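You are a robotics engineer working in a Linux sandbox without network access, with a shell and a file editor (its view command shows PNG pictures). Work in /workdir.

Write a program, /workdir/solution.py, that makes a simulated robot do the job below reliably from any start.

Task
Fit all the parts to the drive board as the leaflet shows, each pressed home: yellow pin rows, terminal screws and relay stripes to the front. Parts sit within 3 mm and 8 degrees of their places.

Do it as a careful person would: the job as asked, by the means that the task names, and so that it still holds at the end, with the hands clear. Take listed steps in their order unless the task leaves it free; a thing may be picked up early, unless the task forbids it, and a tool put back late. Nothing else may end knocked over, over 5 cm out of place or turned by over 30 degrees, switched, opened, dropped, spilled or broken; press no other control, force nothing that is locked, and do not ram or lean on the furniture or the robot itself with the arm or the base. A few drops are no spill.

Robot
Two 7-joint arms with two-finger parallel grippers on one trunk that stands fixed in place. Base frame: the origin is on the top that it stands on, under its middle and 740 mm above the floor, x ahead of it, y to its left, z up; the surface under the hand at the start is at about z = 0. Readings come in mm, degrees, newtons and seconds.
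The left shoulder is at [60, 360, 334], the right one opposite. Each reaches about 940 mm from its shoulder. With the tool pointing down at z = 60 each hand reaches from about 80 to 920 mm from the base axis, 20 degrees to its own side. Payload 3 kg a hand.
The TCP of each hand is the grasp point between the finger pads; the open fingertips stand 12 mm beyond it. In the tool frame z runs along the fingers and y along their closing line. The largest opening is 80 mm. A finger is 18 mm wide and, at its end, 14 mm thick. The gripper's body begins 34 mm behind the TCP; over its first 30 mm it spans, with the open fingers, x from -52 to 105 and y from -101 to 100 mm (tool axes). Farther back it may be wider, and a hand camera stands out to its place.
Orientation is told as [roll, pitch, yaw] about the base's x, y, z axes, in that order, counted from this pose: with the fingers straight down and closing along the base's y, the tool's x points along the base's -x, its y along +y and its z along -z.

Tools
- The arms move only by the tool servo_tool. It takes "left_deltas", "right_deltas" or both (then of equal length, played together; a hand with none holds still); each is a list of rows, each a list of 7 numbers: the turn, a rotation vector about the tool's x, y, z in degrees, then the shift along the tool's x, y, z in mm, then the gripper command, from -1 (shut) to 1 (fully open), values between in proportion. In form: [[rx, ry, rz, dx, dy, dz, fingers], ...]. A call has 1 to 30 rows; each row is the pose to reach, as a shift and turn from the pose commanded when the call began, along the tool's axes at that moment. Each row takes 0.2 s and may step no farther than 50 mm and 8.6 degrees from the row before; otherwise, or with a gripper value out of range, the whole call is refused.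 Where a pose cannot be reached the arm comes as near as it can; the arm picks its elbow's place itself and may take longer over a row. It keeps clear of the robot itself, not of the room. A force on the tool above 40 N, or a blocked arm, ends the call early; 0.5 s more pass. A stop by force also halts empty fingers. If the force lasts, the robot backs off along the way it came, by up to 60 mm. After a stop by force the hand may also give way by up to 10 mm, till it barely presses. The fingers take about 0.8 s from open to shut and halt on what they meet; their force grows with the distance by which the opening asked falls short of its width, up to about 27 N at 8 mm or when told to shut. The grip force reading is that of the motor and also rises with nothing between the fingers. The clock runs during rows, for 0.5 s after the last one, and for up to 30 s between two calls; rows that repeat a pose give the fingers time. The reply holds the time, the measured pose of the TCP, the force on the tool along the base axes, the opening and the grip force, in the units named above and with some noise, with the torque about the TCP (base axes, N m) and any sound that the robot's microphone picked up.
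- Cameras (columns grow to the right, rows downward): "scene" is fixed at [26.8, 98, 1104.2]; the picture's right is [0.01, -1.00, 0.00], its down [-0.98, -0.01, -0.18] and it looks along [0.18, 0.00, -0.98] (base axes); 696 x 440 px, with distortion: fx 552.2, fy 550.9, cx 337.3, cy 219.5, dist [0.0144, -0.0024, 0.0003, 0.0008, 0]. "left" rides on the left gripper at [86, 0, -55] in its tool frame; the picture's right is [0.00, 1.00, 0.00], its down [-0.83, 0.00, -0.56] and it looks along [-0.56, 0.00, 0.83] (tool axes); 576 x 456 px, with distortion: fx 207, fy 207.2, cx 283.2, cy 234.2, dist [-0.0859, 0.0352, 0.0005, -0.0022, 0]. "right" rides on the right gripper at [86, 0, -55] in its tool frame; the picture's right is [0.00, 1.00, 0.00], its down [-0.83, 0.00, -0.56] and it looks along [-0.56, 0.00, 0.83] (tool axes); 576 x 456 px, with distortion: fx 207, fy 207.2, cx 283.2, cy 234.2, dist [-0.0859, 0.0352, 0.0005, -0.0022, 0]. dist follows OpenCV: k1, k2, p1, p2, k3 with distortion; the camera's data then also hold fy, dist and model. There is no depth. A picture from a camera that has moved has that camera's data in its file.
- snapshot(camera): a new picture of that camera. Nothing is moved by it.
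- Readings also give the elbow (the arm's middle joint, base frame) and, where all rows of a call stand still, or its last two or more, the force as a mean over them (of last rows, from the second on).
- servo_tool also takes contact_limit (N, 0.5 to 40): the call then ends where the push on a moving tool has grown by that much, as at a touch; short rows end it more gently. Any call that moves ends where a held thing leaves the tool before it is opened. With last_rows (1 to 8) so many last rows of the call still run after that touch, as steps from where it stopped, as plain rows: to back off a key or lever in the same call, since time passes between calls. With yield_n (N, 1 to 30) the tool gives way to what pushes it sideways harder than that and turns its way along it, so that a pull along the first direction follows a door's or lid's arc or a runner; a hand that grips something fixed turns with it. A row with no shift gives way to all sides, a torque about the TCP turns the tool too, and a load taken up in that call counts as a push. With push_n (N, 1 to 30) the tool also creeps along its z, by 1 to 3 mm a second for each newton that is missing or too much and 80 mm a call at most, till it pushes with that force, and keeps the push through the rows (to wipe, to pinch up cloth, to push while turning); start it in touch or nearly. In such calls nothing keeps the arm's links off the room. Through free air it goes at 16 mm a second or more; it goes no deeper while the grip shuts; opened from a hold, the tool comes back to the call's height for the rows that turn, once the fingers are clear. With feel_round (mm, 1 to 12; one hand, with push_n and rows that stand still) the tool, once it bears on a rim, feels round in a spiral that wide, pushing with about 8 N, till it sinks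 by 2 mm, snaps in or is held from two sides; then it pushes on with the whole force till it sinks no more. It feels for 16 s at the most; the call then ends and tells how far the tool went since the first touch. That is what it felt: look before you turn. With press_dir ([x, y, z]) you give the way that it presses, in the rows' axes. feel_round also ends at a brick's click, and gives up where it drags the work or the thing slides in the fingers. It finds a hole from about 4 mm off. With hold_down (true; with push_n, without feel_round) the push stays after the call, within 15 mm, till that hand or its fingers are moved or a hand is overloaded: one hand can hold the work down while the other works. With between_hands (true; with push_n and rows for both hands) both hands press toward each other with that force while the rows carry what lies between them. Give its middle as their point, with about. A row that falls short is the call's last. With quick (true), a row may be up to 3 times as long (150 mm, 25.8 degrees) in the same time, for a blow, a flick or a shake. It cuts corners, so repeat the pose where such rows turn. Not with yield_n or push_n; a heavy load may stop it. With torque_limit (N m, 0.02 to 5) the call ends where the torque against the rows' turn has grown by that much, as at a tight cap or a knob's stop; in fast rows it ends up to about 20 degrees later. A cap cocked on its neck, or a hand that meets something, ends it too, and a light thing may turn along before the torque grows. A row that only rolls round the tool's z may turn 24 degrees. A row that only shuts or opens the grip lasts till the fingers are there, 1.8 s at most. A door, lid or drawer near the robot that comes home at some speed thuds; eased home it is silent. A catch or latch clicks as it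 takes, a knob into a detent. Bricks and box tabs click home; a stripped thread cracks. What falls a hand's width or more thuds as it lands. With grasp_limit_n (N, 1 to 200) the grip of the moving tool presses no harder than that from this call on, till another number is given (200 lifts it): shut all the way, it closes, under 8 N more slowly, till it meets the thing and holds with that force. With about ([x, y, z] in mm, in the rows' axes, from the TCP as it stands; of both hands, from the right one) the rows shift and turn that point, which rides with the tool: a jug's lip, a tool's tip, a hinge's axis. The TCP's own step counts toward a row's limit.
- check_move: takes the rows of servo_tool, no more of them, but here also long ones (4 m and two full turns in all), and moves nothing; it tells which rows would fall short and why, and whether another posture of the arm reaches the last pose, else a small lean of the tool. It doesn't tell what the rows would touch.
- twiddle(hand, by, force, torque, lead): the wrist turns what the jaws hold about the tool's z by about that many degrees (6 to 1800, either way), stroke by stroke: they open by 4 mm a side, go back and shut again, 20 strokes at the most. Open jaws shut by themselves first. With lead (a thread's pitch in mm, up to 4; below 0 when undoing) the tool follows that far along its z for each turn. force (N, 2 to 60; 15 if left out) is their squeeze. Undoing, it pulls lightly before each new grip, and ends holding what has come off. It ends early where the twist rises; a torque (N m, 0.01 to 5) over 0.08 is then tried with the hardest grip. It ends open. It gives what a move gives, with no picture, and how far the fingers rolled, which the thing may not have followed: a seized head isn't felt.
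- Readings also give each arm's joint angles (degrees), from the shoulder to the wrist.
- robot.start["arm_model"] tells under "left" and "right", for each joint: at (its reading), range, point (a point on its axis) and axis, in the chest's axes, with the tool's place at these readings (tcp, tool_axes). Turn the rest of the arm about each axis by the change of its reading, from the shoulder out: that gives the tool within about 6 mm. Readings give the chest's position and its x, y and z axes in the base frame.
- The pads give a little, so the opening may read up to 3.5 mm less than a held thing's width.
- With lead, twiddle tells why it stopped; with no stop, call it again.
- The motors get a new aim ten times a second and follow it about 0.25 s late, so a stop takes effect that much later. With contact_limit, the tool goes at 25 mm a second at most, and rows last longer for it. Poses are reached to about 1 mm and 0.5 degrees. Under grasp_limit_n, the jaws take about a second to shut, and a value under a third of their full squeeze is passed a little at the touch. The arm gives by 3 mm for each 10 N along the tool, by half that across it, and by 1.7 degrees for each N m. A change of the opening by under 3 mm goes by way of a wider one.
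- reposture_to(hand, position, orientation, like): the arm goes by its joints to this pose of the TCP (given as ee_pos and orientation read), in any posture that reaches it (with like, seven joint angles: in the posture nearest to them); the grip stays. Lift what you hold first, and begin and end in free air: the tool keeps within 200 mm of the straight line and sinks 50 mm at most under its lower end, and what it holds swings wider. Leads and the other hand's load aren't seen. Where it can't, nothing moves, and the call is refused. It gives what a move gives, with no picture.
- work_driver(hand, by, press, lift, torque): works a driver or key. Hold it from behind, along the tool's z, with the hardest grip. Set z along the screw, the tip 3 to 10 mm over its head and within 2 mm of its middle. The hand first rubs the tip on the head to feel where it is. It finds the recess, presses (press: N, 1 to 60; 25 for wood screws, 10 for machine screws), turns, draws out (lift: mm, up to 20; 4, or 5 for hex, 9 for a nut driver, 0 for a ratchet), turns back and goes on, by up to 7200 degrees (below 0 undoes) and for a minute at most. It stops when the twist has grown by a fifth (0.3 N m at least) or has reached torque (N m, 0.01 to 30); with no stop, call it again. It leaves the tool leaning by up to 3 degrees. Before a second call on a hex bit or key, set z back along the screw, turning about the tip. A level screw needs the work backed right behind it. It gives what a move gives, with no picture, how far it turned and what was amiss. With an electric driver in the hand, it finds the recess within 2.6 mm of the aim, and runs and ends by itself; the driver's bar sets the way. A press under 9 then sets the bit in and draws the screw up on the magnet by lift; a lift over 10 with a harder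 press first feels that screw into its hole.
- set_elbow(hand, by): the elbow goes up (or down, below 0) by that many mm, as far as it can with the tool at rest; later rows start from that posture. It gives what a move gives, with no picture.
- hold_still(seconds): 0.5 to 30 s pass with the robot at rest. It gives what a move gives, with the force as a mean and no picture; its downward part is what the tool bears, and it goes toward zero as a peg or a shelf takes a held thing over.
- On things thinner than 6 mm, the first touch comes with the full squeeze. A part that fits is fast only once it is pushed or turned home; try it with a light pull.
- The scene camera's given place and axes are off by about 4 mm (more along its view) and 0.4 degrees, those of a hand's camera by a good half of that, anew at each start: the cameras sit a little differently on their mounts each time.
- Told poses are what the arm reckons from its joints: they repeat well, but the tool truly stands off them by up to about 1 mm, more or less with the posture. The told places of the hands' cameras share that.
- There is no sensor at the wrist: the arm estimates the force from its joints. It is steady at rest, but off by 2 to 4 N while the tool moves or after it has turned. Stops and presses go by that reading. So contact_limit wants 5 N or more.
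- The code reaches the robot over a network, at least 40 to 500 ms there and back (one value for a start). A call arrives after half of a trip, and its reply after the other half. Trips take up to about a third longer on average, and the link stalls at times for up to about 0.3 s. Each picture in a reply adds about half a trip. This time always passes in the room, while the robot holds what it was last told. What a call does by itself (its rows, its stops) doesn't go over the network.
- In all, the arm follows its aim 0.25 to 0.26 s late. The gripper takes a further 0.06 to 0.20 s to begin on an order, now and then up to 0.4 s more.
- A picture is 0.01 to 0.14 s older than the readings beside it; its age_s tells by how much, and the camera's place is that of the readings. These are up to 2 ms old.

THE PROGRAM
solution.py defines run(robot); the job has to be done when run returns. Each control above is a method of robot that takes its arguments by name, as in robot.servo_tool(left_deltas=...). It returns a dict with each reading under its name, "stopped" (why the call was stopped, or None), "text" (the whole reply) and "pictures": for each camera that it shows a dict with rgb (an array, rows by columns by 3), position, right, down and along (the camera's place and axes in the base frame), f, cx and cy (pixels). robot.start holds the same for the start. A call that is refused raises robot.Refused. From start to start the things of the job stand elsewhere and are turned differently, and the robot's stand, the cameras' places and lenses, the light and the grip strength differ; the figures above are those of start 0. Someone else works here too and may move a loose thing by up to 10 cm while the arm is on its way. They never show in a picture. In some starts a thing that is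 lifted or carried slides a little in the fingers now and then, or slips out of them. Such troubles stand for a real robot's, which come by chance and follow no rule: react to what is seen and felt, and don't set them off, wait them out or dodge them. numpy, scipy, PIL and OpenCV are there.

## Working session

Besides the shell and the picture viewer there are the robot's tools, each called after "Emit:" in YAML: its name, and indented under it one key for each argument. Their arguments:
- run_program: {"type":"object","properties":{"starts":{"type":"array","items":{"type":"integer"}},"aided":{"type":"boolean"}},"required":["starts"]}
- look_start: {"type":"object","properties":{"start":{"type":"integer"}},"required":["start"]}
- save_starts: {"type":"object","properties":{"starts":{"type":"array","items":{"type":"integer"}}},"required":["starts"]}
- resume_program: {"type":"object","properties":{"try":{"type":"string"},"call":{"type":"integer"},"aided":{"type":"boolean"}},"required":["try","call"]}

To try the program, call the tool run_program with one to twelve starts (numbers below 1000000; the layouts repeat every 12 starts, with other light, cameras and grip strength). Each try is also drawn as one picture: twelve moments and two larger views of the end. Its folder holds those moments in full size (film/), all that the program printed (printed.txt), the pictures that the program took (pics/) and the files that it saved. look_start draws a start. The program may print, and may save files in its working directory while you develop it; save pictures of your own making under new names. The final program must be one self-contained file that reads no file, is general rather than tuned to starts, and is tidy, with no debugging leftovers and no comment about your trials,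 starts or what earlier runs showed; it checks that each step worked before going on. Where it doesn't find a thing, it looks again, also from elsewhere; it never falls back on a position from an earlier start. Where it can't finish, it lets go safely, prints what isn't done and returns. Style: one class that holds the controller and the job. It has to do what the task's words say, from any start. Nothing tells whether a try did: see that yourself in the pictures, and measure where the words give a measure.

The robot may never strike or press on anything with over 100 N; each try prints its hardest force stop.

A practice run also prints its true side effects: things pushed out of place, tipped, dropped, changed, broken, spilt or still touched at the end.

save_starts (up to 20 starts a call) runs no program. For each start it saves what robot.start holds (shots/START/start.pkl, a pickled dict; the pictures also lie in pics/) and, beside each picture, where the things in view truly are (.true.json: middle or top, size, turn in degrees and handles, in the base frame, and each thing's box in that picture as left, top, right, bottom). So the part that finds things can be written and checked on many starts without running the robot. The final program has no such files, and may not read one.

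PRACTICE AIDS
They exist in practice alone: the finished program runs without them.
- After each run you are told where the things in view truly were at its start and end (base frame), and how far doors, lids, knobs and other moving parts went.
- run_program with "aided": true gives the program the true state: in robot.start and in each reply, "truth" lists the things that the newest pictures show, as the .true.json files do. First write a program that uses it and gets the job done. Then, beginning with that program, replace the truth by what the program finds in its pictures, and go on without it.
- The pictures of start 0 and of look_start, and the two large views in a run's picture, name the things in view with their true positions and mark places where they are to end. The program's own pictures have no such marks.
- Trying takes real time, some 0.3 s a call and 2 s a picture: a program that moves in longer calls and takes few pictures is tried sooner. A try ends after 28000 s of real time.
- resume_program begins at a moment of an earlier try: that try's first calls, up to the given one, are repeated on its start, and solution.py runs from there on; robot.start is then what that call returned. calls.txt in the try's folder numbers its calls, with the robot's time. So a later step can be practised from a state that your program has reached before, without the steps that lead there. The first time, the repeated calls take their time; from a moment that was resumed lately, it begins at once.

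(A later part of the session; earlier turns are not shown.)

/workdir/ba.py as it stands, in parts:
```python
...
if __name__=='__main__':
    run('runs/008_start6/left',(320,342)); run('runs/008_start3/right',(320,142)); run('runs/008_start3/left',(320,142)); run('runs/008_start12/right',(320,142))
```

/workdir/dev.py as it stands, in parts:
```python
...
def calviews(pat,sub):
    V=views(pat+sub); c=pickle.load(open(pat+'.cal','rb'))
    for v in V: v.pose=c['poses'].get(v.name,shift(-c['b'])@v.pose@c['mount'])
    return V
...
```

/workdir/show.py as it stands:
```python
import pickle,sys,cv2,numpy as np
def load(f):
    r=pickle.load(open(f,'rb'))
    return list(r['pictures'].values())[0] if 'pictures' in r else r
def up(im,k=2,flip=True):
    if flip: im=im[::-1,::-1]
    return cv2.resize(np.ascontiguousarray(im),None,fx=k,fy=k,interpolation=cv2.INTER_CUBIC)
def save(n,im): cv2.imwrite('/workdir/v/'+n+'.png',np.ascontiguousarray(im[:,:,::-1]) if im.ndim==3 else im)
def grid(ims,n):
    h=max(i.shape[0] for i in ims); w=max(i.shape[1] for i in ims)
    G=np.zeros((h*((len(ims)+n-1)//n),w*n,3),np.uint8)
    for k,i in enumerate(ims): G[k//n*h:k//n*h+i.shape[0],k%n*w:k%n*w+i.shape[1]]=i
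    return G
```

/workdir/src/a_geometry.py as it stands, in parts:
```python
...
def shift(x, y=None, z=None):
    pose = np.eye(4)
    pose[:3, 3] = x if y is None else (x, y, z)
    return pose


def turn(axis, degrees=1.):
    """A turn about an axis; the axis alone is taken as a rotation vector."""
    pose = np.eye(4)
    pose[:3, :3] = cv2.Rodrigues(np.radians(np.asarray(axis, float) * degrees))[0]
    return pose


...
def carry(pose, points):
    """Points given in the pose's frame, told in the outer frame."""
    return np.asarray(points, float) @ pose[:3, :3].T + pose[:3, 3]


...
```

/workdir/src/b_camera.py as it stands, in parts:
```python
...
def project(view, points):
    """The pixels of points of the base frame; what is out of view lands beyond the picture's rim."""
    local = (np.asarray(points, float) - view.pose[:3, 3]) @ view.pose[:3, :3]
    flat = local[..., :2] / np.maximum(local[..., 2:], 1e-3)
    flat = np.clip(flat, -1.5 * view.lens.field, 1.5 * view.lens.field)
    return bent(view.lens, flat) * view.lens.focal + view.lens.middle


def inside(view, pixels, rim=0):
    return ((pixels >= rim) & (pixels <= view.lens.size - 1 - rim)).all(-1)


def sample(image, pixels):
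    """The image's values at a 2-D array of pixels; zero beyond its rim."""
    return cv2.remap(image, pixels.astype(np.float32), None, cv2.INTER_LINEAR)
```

View /workdir/v/a.png

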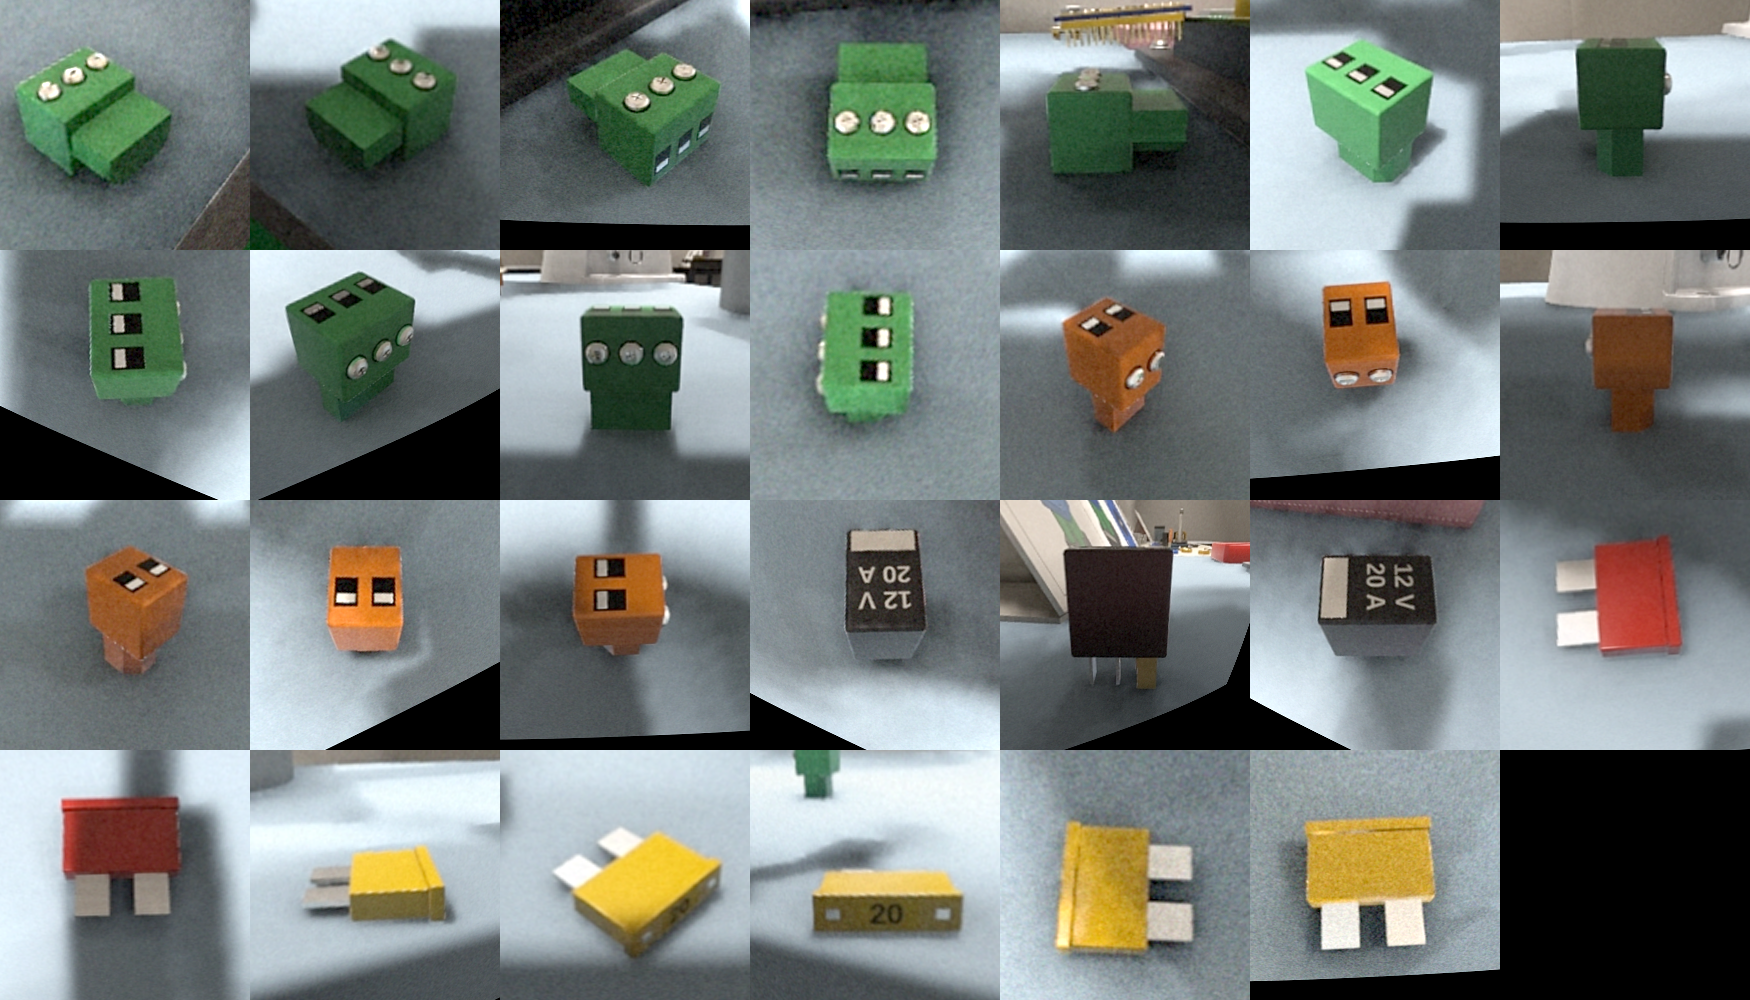

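View /workdir/v/b.png

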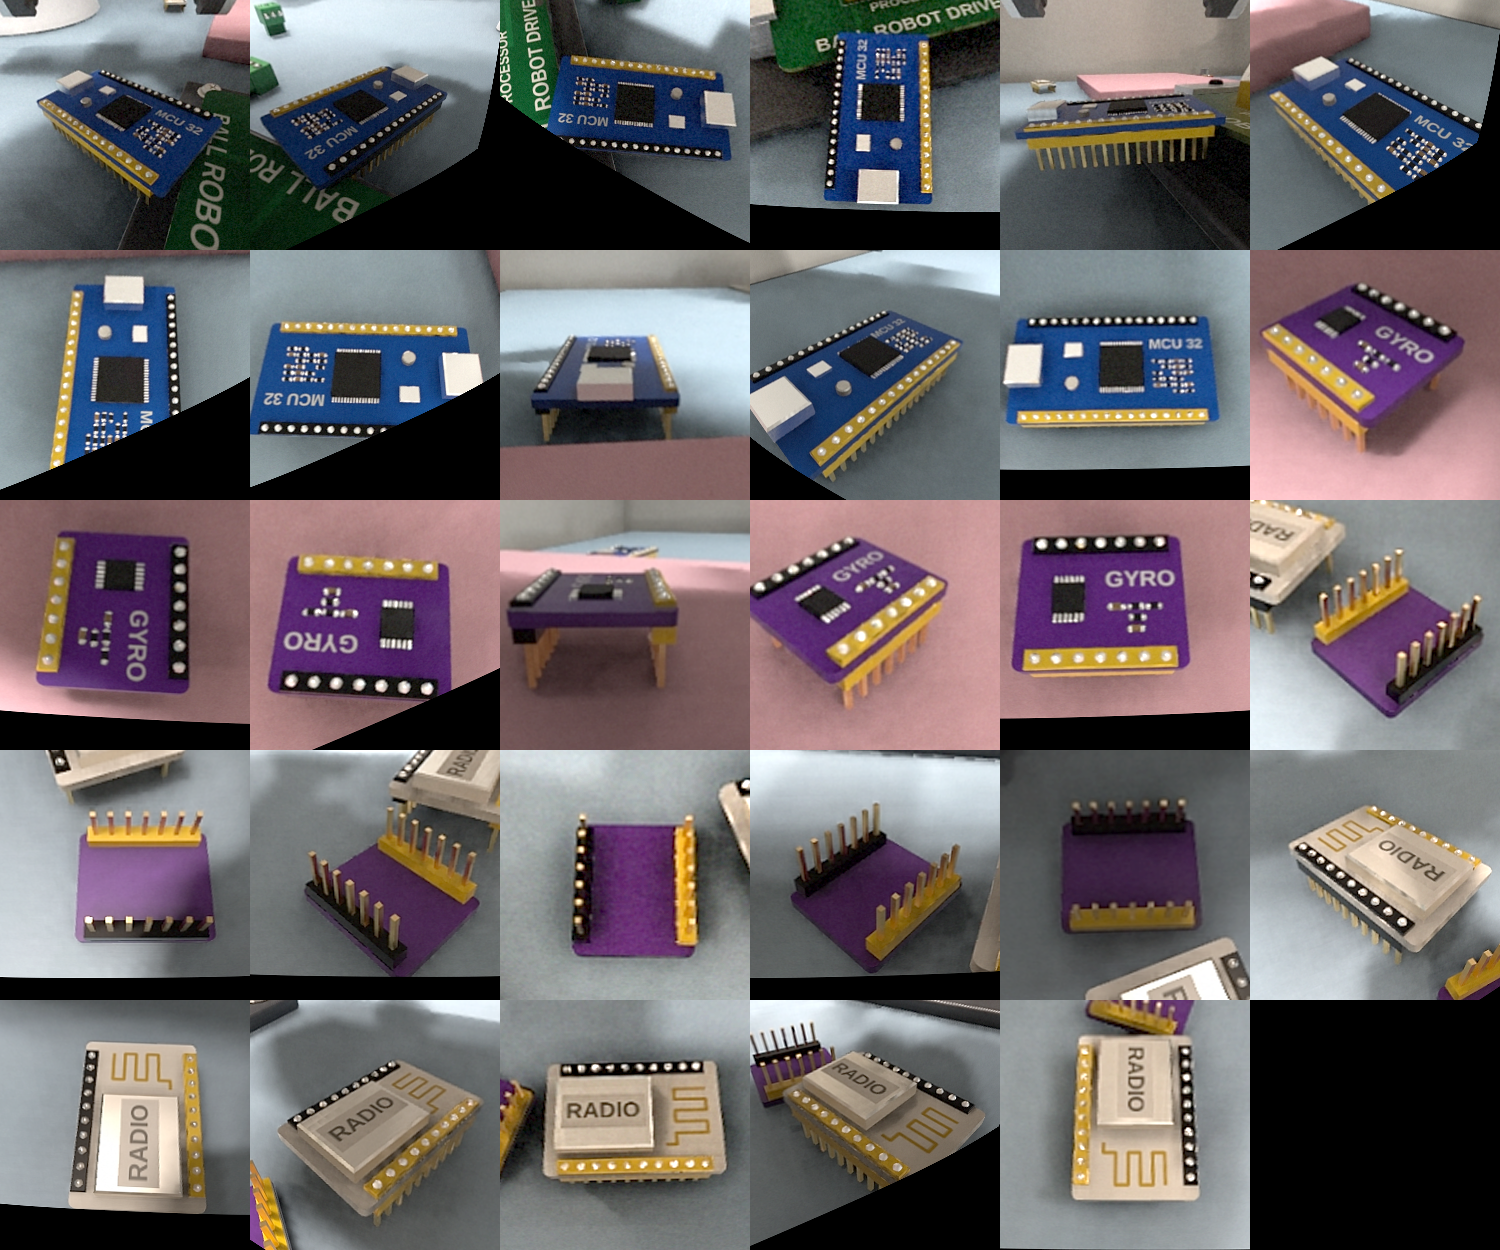

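```bash
cd /workdir; cat > t1.py <<'E'
from dev import *
from PIL import Image,ImageDraw,ImageFont
LAB=[('MOTOR A',-84,43.5,26.8,4.1),('MOTOR B',-44,43.5,26.8,4.1),('MOTOR C',-4,43.5,27,4.1),('DRIVER A',-84,-5.2,27.6,4.1),('DRIVER B',-44,-5.2,27.6,4.1),('DRIVER C',-4,-5.2,27.6,4.1),('RELAY A',42,34.5,24.7,4.1),('RELAY B',42,-9.5,24.7,4.1),('12 V IN',90,43.5,18.8,4.1),('10 A',90,6.8,11.6,4.1),('15 A',90,-25.2,11.6,4.1),('20 A',90,-57.2,11.6,4.1),('PROCESSOR',-66,-60.2,28.9,3.2),('GYRO',-8,-56.3,16.7,4.1),('RADIO',42,-57.5,18,4.1),('BALL',-92.3,-69.9,16,4.6),('ROBOT',-71.1,-69.9,22.4,4.6),('DRIVE',-48.7,-69.9,18.8,4.6),('BOARD',-26.7,-69.9,21.7,4.6),('REV C',-3,-69.9,18.8,4.6)]
def ink(text,mode):
    if mode=='pil':
        im=Image.new('L',(700,120)); ImageDraw.Draw(im).text((10,10),text,255,ImageFont.load_default(72),stroke_width=2); im=np.array(im)
    else:
        im=np.zeros((120,700),np.uint8); cv2.putText(im,text,(10,90),0,2.5,255,10)
    x,y,w,h=cv2.boundingRect(im); return im[y:y+h,x:x+w]
S=.25
def tmpl(text,w,h,mode):
    k=ink(text,mode).astype(np.float32); k=cv2.GaussianBlur(np.pad(k,30),None,4); H,W=k.shape
    nx,ny=int((w/2+1)/S),int((h/2+1)/S)
    u,v=np.meshgrid(np.arange(-nx,nx+1)*S/w*(W-60)+(W-1)/2,np.arange(-ny,ny+1)*S/h*(H-60)+(H-1)/2)
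    return sample(k,np.dstack([u,v]))
def flat(V,P):
    acc=0;W=1e-9
    for v in V:
        px=project(v,P); res=np.minimum(np.linalg.norm(np.gradient(px,axis=0),axis=-1),np.linalg.norm(np.gradient(px,axis=1),axis=-1)).mean()
        w=(inside(v,px,2)&~((px[...,1]>285)&(abs(px[...,0]-283)>70))&(px[...,1]<405)).all()*res**3
        g=sample(v.rgb,px)[...,0].astype(np.float32); acc=acc+g/(g.mean()+1)*w; W+=w
    return (acc/W).astype(np.float32)
def peak(m):
    a,b=np.unravel_index(m[1:-1,1:-1].argmax(),np.array(m.shape)-2); a+=1;b+=1; f=lambda l,c,r:.5*(l-r)/(l-2*c+r)
    return m.max(),np.array([b+f(*m[a,b-1:b+2])-m.shape[1]//2,-(a+f(*m[a-1:a+2,b])-m.shape[0]//2)])*S
OUT=[(-84,8,25.7,19.4),(-44,8,25.7,19.4),(-4,8,25.7,19.4),(-66,-42,46,29.6),(-8,-42,23.1,21.9),(42,-42,30.7,24.4),(42,52,21,28),(42,8,21,28),(90,18,24,11),(90,-14,24,11)]
R=[]
for pat,cy in (('runs/008_start6/left',340.3),('runs/008_start3/right',140),('runs/008_start3/left',140)):
    V=calviews(pat,'_cal*')+calviews(pat,'_brd*'); z=pickle.load(open(pat+'.cal','rb'))['z']
    B=shift(320,cy,z)@turn(Z,-90)
    def loc(t,x,y):
        ny,nx=np.array(t.shape)//2+10
        u,v=np.meshgrid(np.arange(-nx,nx+1)*S+x,y-np.arange(-ny,ny+1)*S)
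        s,d=peak(cv2.matchTemplate(flat(V,carry(B,np.dstack([u,v,0*u]))),t,cv2.TM_CCOEFF_NORMED)); return s,d+[x,y]
    r=[]
    for text,x,y,w,h in LAB:
        o=[max([(*loc(tmpl(text,w+dw,h,mode),x,y),w+dw) for dw in (-.6,-.3,0,.3)],key=lambda a:a[0]) for mode in ('pil','cv')]
        r.append([o[0][0],*o[0][1],o[0][2],o[1][0],*o[1][1],o[1][2]])
    R.append(np.array(r))
for i,l in enumerate(LAB): print(l[0].ljust(10),R[0][i],R[1][i,:4],R[2][i,:4])
E
time python3 t1.py
```

```text
MOTOR A    [  0.9  -84.61  43.79  26.5    0.78 -83.74  43.77  27.1 ] [  0.9  -84.26  43.5   26.5 ] [  0.9  -84.45  43.74  26.5 ]
MOTOR B    [  0.88 -44.78  43.82  26.5    0.74 -43.74  43.79  27.1 ] [  0.88 -44.57  43.53  26.2 ] [  0.88 -44.67  43.8   26.2 ]
MOTOR C    [ 0.89 -4.46 43.83 26.7   0.77 -3.53 43.79 27.3 ] [ 0.89 -4.3  43.56 26.7 ] [ 0.86 -4.34 43.85 26.7 ]
DRIVER A   [  0.91 -84.39  -4.87  27.9    0.76 -83.81  -4.88  27.9 ] [  0.91 -84.05  -5.09  27.6 ] [  0.89 -84.19  -4.91  27.9 ]
DRIVER B   [  0.91 -44.6   -4.78  27.6    0.74 -43.93  -4.83  27.6 ] [  0.9  -44.34  -4.96  27.6 ] [  0.88 -44.42  -4.77  27.6 ]
DRIVER C   [ 0.92 -4.27 -4.75 27.3   0.79 -3.57 -4.8  27.9 ] [ 0.89 -4.1  -4.91 27.6 ] [ 0.86 -4.09 -4.71 27.6 ]
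RELAY A    [ 0.91 42.02 34.86 24.7   0.77 42.24 34.84 25.  ] [ 0.89 42.07 34.69 24.7 ] [ 0.88 42.1  35.   24.4 ]
RELAY B    [ 0.89 41.88 -9.09 24.4   0.72 42.13 -9.11 24.7 ] [ 0.9  41.91 -9.21 24.4 ] [ 0.89 42.   -8.97 24.4 ]
12 V IN    [ 0.94 89.59 43.75 19.1   0.83 89.6  43.65 18.2 ] [ 0.94 89.52 43.57 19.1 ] [ 0.9  89.59 43.89 19.1 ]
10 A       [ 0.87 89.72  7.05 11.6   0.81 89.87  7.12 11.  ] [ 0.87 89.7   6.95 11.6 ] [ 0.85 89.8   7.23 11.6 ]
15 A       [  0.94  89.69 -24.94  11.6    0.87  89.79 -24.87  11.  ] [  0.93  89.64 -24.96  11.6 ] [  0.93  89.82 -24.71  11.6 ]
20 A       [  0.8   89.44 -56.89  11.9    0.75  89.52 -56.82  11.3 ] [  0.77  89.4  -56.88  11.9 ] [  0.79  89.66 -56.68  11.9 ]
PROCESSOR  [  0.74 -66.19 -59.52  28.6    0.73 -66.27 -59.58  28.6 ] [  0.73 -65.85 -59.6   28.6 ] [  0.8  -65.94 -59.66  28.6 ]
GYRO       [  0.86  -8.35 -55.96  17.     0.92  -8.2  -55.99  16.7 ] [  0.86  -8.17 -55.85  17.  ] [  0.81  -8.15 -55.86  17.  ]
RADIO      [  0.88  41.98 -57.08  18.     0.88  41.83 -57.13  18.  ] [  0.87  42.04 -57.12  18.  ] [  0.81  42.16 -57.02  18.  ]
BALL       [  0.95 -91.81 -69.32  16.     0.92 -91.85 -69.29  16.3 ] [  0.94 -91.46 -69.36  16.  ] [  0.97 -91.54 -69.37  16.  ]
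ROBOT      [  0.92 -70.83 -69.28  22.1    0.93 -71.15 -69.35  21.8 ] [  0.9  -70.49 -69.28  21.8 ] [  0.94 -70.56 -69.29  22.1 ]
DRIVE      [  0.94 -49.25 -69.27  18.2    0.92 -49.1  -69.32  18.2 ] [  0.93 -48.96 -69.25  18.2 ] [  0.95 -49.   -69.21  18.2 ]
BOARD      [  0.93 -26.86 -69.26  22.     0.92 -26.94 -69.3   22.  ] [  0.92 -26.62 -69.24  22.  ] [  0.95 -26.6  -69.19  22.  ]
REV C      [  0.92  -2.81 -69.24  18.8    0.8   -2.76 -69.32  18.2 ] [  0.89  -2.65 -69.21  18.5 ] [  0.94  -2.57 -69.16  18.5 ]
real	0m9.026s
user	0m8.916s
sys	0m0.144s
```

```bash
cd /workdir && ls && wc -l src/*.py motion0.py dev.py show.py ba.py t1.py
```

```text
ba.py
core.py
dev.py
e1.py
e2.py
e3.py
kin.py
mk.sh
motion0.py
pics
reach.py
runs
shots
show.py
solution.py
src
start0
t1.py
tr.py
v
  230 src/a_geometry.py
   52 src/b_camera.py
  123 motion0.py
   41 dev.py
   13 show.py
   46 ba.py
   40 t1.py
  545 total
```

```bash
cd /workdir && cat src/a_geometry.py src/b_camera.py
```

```text
"""Fits the modules, fuses, terminal plugs and relays to the drive board.

Lengths are in mm and angles in degrees. A pose is a 4 x 4 matrix. A set of
boxes is a pair of arrays: their poses and their half sizes.
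"""
import itertools
from types import SimpleNamespace as Record

import cv2
import numpy as np
from scipy import ndimage
from scipy.optimize import least_squares
from scipy.spatial import ConvexHull
from scipy.spatial.transform import Rotation

# ---------------------------------------------------------------- geometry

X, Y, Z = np.eye(3)
CORNERS = np.array(list(itertools.product((-1., 1.), repeat=3)))


def shift(x, y=None, z=None):
    pose = np.eye(4)
    pose[:3, 3] = x if y is None else (x, y, z)
    return pose


def turn(axis, degrees=1.):
    """A turn about an axis; the axis alone is taken as a rotation vector."""
    pose = np.eye(4)
    pose[:3, :3] = cv2.Rodrigues(np.radians(np.asarray(axis, float) * degrees))[0]
    return pose


def inverse(pose):
    return np.linalg.inv(pose)


def carry(pose, points):
    """Points given in the pose's frame, told in the outer frame."""
    return np.asarray(points, float) @ pose[:3, :3].T + pose[:3, 3]


def rotation_vector(pose):
    return Rotation.from_matrix(pose[:3, :3]).as_rotvec(degrees=True)


def difference(a, b):
    """The distance and the angle between two poses."""
    cosine = ((a[:3, :3] * b[:3, :3]).sum() - 1) / 2
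    return np.linalg.norm(a[:3, 3] - b[:3, 3]), np.degrees(np.arccos(np.clip(cosine, -1, 1)))


def unit(vector):
    return vector / np.maximum(np.linalg.norm(vector, axis=-1, keepdims=True), 1e-9)


def dot(a, b):
    return (a * b).sum(-1)


def boxes_of(spans, pose=np.eye(4)):
    """Boxes from rows of (x0, x1, y0, y1, z0, z1) in the pose's frame."""
    spans = np.array(spans, float).reshape(-1, 3, 2)
    poses = np.tile(pose, (len(spans), 1, 1))
    poses[:, :3, 3] = carry(pose, spans.mean(2))
    return poses, np.abs(spans[:, :, 1] - spans[:, :, 0]) / 2


def joined(*box_sets):
    return tuple(np.concatenate(arrays) for arrays in zip(*box_sets))


def box_gap(poses, halves, fixed, cap):
    """For each of N places of B moving boxes, the least gap to the fixed boxes (cap at most)."""
    fixed_poses, fixed_halves = fixed
    gaps = np.full(len(poses), float(cap))
    near = sphere_gaps(poses[..., :3, 3], np.linalg.norm(halves, axis=-1), fixed) < cap
    n, b, m = np.nonzero(near)
    if not len(n):
        return gaps
    to_fixed = fixed_poses[m, :3, :3].transpose(0, 2, 1)
    axes = to_fixed @ poses[n, b, :3, :3]
    offset = np.einsum('kij,kj->ki', to_fixed, poses[n, b, :3, 3] - fixed_poses[m, :3, 3])
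    mine, other = np.broadcast_to(halves, poses.shape[:2] + (3,))[n, b], fixed_halves[m]
    size = np.abs(axes)
    gap = (np.abs(offset) - other - np.einsum('kij,kj->ki', size, mine)).max(1)
    n, axes, offset, mine, other, size, gap = (
        a[gap < cap] for a in (n, axes, offset, mine, other, size, gap))
    along_mine = np.abs(np.einsum('kij,ki->kj', axes, offset)) - mine - np.einsum('kij,ki->kj', size, other)
    gap = np.maximum(gap, along_mine.max(1, initial=-np.inf))
    u, v = [1, 2, 0], [2, 0, 1]
    for i in range(3):
        across = (np.abs(offset[:, [v[i]]] * axes[:, u[i]] - offset[:, [u[i]]] * axes[:, v[i]])
                  - other[:, [u[i]]] * size[:, v[i]] - other[:, [v[i]]] * size[:, u[i]]
                  - mine[:, u] * size[:, i, v] - mine[:, v] * size[:, i, u])
        length = np.sqrt(np.maximum(1 - axes[:, i] ** 2, 1e-9))
        gap = np.maximum(gap, np.where(length > 1e-2, across / length, -np.inf).max(1, initial=-np.inf))
    np.minimum.at(gaps, n, gap)
    return gaps


def sphere_gaps(centres, radii, fixed):
    """The gap of every sphere to every fixed box, along a new last axis."""
    poses, halves = fixed
    squares = 0.
    for i in range(3):
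        axis = poses[:, :3, i]
        beyond = np.abs(centres @ axis.T - dot(axis, poses[:, :3, 3])) - halves[:, i]
        squares = squares + np.maximum(beyond, 0) ** 2
    return np.sqrt(squares) - np.asarray(radii)[..., None]


# ---------------------------------------------------------------- the robot's shape

HANDS = ('left', 'right')
DOWN = np.diag([-1., 1., -1., 1.])
MIRROR = {'left': np.diag([1., -1., 1., 1.]), 'right': np.eye(4)}
SHOULDER = np.array([60., -360., 334.])  # of the right arm; the left arm is its mirror image
LINKS = ((0, 0, 0), (0, 0, -90), (0, 316, 90), (82.5, 0, 90), (-82.5, 384, -90), (0, 0, 90), (88, 0, 90))
TOOL_LENGTH = 207.
JOINT_SIGN = np.array([1., 1., 1., -1., 1., -1., 1.])
JOINT_ZERO = np.array([0., 0., 0., 0., 0., 180., 0.])
JOINT_LOW = np.array([-164., -99., -164., 6., -164., -33., -209.])
JOINT_HIGH = np.array([164., 99., 164., 174., 164., 179., 119.])
ARM_SPHERES = np.array([  # link, centre, radius
    (0, 0, 0, -300, 74), (0, 0, 0, -240, 64), (0, 0, 0, -180, 59), (0, 0, 0, -130, 59), (0, 0, -30, -75, 58),
    (0, 0, -75, 0, 62), (0, 0, -25, 0, 59),
    (1, 0, 0, 25, 59), (1, 0, 0, 75, 62), (1, 0, -75, 30, 58), (1, 0, -130, 0, 59), (1, 0, -175, 0, 59),
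    (2, 0, 0, -100, 59), (2, 0, 0, -60, 57), (2, 42, 28, -30, 57), (2, 82, 64, 0, 61), (2, 82, 20, 0, 59),
    (3, 0, 0, 20, 59), (3, 0, 0, 64, 61), (3, -42, 30, 28, 57), (3, -82, 60, 0, 57), (3, -82, 100, 0, 59),
    (4, 0, 0, -235, 59), (4, 0, 20, -195, 54), (4, 0, 55, -150, 46), (4, 0, 72, -105, 44), (4, 0, 80, -60, 46),
    (4, 0, 80, 0, 56), (4, 0, 45, 0, 52),
    (5, 0, 0, 0, 52), (5, 45, 10, 0, 52), (5, 88, 40, 0, 53), (5, 88, -12, 0, 52), (6, 0, 0, 62, 48)], float)
SPHERE_LINK = ARM_SPHERES[:, 0].astype(int)
SPHERE_RADIUS = ARM_SPHERES[:, 4]
FINGER_END = 12.
CAMERA = shift(86, 0, -55) @ np.array([[0, -.827, -.562, 0], [1, 0, 0, 0], [0, -.562, .827, 0], [0, 0, 0, 1.]])
HAND_BODY = joined(
    boxes_of([(-18, 18, -97, 97, -50, -34), (-25, 25, -101, 101, -60, -41), (-32, 32, -104, 104, -100, -56),
              (-52, -20, -16, 16, -75, -43), (-27, 27, -104, 104, -138, -100), (-43, 43, -43, 43, -150, -97)]),
    boxes_of([(-12, 12, -12, 12, -25, 0)], CAMERA),
    boxes_of([(-36, 36, -6, 6, -6, 6)], shift(60, 0, -82) @ turn(Y, -26)))
FIXED_PARTS = joined(  # the arms' feet and the scene camera's stand
    boxes_of([(-95, 45, side - 96, side + 96, 0, 40) for side in (360, -360)]),
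    boxes_of([(-80, 60, side - 68, side + 68, 0, 140) for side in (360, -360)]))


def link_poses(joints):
    """The poses of the right arm's seven links and its tool, for N postures."""
    angles = np.radians(np.atleast_2d(joints) * JOINT_SIGN + JOINT_ZERO)
    poses = [shift(SHOULDER)]
    for (a, d, twist), c, s in zip(LINKS, np.cos(angles).T, np.sin(angles).T):
        joint = np.tile(np.eye(4), (len(c), 1, 1))
        joint[:, 0, 0], joint[:, 0, 1], joint[:, 1, 0], joint[:, 1, 1], joint[:, 2, 3] = c, -s, s, c, d
        poses.append(poses[-1] @ (shift(a, 0, 0) @ turn(X, twist)) @ joint)
    poses.append(poses[-1] @ (shift(0, 0, TOOL_LENGTH) @ turn(Z, 180)))
    return np.stack(poses[1:], 1)


def arm_shape(hand, joints):
    """The tool's pose and the centres of the arm's spheres, for N postures."""
    poses, mirror = link_poses(joints), MIRROR[hand]
    links = poses[:, SPHERE_LINK]
    centres = np.einsum('nsij,sj->nsi', links[..., :3, :3], ARM_SPHERES[:, 1:4]) + links[..., :3, 3]
    return mirror @ poses[:, 7] @ mirror, centres * mirror.diagonal()[:3]


def postures(hand, tool, last_joint=None, margin=1.):
    """All postures that reach the tool's pose, for a range of angles of the last joint."""
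    tool = MIRROR[hand] @ tool @ MIRROR[hand]
    if last_joint is None:
        last_joint = np.arange(JOINT_LOW[6] + 2, JOINT_HIGH[6], 3.)
    t7 = np.radians(last_joint)
    x6 = np.sin(t7)[:, None] * tool[:3, 1] - np.cos(t7)[:, None] * tool[:3, 0]
    y6 = -tool[:3, 2]
    reach = SHOULDER - (tool[:3, 3] + TOOL_LENGTH * y6 - LINKS[6][0] * x6)
    upper, lower, crank = LINKS[2][1], LINKS[4][1], LINKS[3][0]
    l1, l2 = np.hypot(upper, crank), np.hypot(lower, crank)
    found = []
    with np.errstate(invalid='ignore'):
        t4 = (np.arctan2(upper, crank) + np.arctan2(lower, crank) - 2 * np.pi
              + np.arccos((l1 * l1 + l2 * l2 - dot(reach, reach)) / (2 * l1 * l2)))
        c4, s4 = np.cos(t4)[:, None], np.sin(t4)[:, None]
        across, along = crank - crank * c4 - upper * s4, crank * s4 - upper * c4 - lower
        a, b = dot(reach, x6), reach @ y6
        for wrist in (1, -1):
            t6 = np.arctan2(a, b) + wrist * np.arccos(along[:, 0] / np.hypot(a, b))
            c6, s6 = np.cos(t6)[:, None], np.sin(t6)[:, None]
            z5, x5 = s6 * x6 + c6 * y6, c6 * x6 - s6 * y6
            x4 = unit((reach - along * z5) / across)
            t5 = np.arctan2(-dot(x5, np.cross(x4, z5)), dot(x5, x4))
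            x3, z3 = c4 * x4 - s4 * z5, s4 * x4 + c4 * z5
            t1, t2 = np.arctan2(z3[:, 1], z3[:, 0]), np.arccos(z3[:, 2])
            z2 = np.stack([-np.sin(t1), np.cos(t1), 0 * t1], 1)
            t3 = np.arctan2(dot(x3, z2), dot(x3, np.cross(z2, z3)))
            found += [np.stack([t1, t2, t3, t4, t5, t6, t7], 1),
                      np.stack([t1 + np.pi, -t2, t3 + np.pi, t4, t5, t6, t7], 1)]
    joints = (np.degrees(np.concatenate(found)) - JOINT_ZERO) * JOINT_SIGN
    joints = (joints[np.isfinite(joints).all(1)] - JOINT_LOW) % 360 + JOINT_LOW
    return joints[joint_room(joints).min(1) >= margin]


def joint_room(joints):
    return np.minimum(joints - JOINT_LOW, JOINT_HIGH - joints)


def finger_boxes(opening):
    """The boxes of both fingers in the tool's frame."""
    sides = [turn(Z, angle) @ shift(0, opening / 2, 0) for angle in (0, 180)]
    return joined(*[boxes_of([(-9, 9, 0, 14, -8, FINGER_END)], side) for side in sides],
                  *[boxes_of([(-9.5, 9.5, -11, 0, -46, -4)], side @ shift(0, 14, FINGER_END) @ turn(X, 19))
                    for side in sides])


def tool_gap(tools, boxes, fixed, cap=20.):
    """For N poses of the tool, the least gap between boxes that ride on it and fixed ones."""
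    return box_gap(tools[:, None] @ boxes[0], boxes[1], fixed, cap)


def own_gap(tools, centres):
    """For N postures, the least gap between the hand or wrist and the same arm's lower links."""
    lower, wrist, forearm = SPHERE_LINK <= 1, SPHERE_LINK >= 4, SPHERE_LINK == 4
    wrist[np.argmax(wrist):][:3] = False
    apart = np.linalg.norm(centres[:, lower, None] - centres[:, None, wrist], axis=-1)
    gap = (apart - SPHERE_RADIUS[lower, None] - SPHERE_RADIUS[wrist]).min((1, 2))
    in_tool = np.einsum('nij,nsi->nsj', tools[:, :3, :3], centres - tools[:, None, :3, 3])
    hand = joined(HAND_BODY, finger_boxes(40.))
    to_hand = sphere_gaps(in_tool[:, lower | forearm], SPHERE_RADIUS[lower | forearm], hand)
    return np.minimum(gap, to_hand.min((1, 2)))


# ---------------------------------------------------------------- cameras

def camera_pose(picture):
    """The pose of a picture's camera as it is told."""
    pose = shift(np.array(picture['position'], float))
    u, _, vt = np.linalg.svd(np.column_stack([picture[axis] for axis in ('right', 'down', 'along')]))
    pose[:3, :3] = u @ vt
    return pose


def lens_of(picture):
    """The camera's lens, with the ray through each pixel."""
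    height, width = picture['rgb'].shape[:2]
    focal = np.array([picture['f'], picture.get('fy', picture['f'])], float)
    middle = np.array([picture['cx'], picture['cy']], float)
    lens = Record(focal=focal, middle=middle, size=np.array([width, height]),
                  bend=np.array(picture.get('dist', np.zeros(5)), float))
    seen = (np.stack(np.meshgrid(np.arange(width), np.arange(height)), -1) - middle) / focal
    flat = seen.copy()
    for _ in range(8):
        flat += seen - bent(lens, flat)
    lens.rays = np.dstack([flat, np.ones((height, width))]).astype(np.float32)
    lens.field = np.abs(flat).max((0, 1))
    return lens


def bent(lens, flat):
    k1, k2, p1, p2, k3 = lens.bend
    x, y = flat[..., 0], flat[..., 1]
    r2 = x * x + y * y
    radial = 1 + r2 * (k1 + r2 * (k2 + r2 * k3))
    return np.stack([x * radial + 2 * p1 * x * y + p2 * (r2 + 2 * x * x),
                     y * radial + p1 * (r2 + 2 * y * y) + 2 * p2 * x * y], -1)


def project(view, points):
    """The pixels of points of the base frame; what is out of view lands beyond the picture's rim."""
    local = (np.asarray(points, float) - view.pose[:3, 3]) @ view.pose[:3, :3]
    flat = local[..., :2] / np.maximum(local[..., 2:], 1e-3)
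    flat = np.clip(flat, -1.5 * view.lens.field, 1.5 * view.lens.field)
    return bent(view.lens, flat) * view.lens.focal + view.lens.middle


def inside(view, pixels, rim=0):
    return ((pixels >= rim) & (pixels <= view.lens.size - 1 - rim)).all(-1)


def sample(image, pixels):
    """The image's values at a 2-D array of pixels; zero beyond its rim."""
    return cv2.remap(image, pixels.astype(np.float32), None, cv2.INTER_LINEAR)
```

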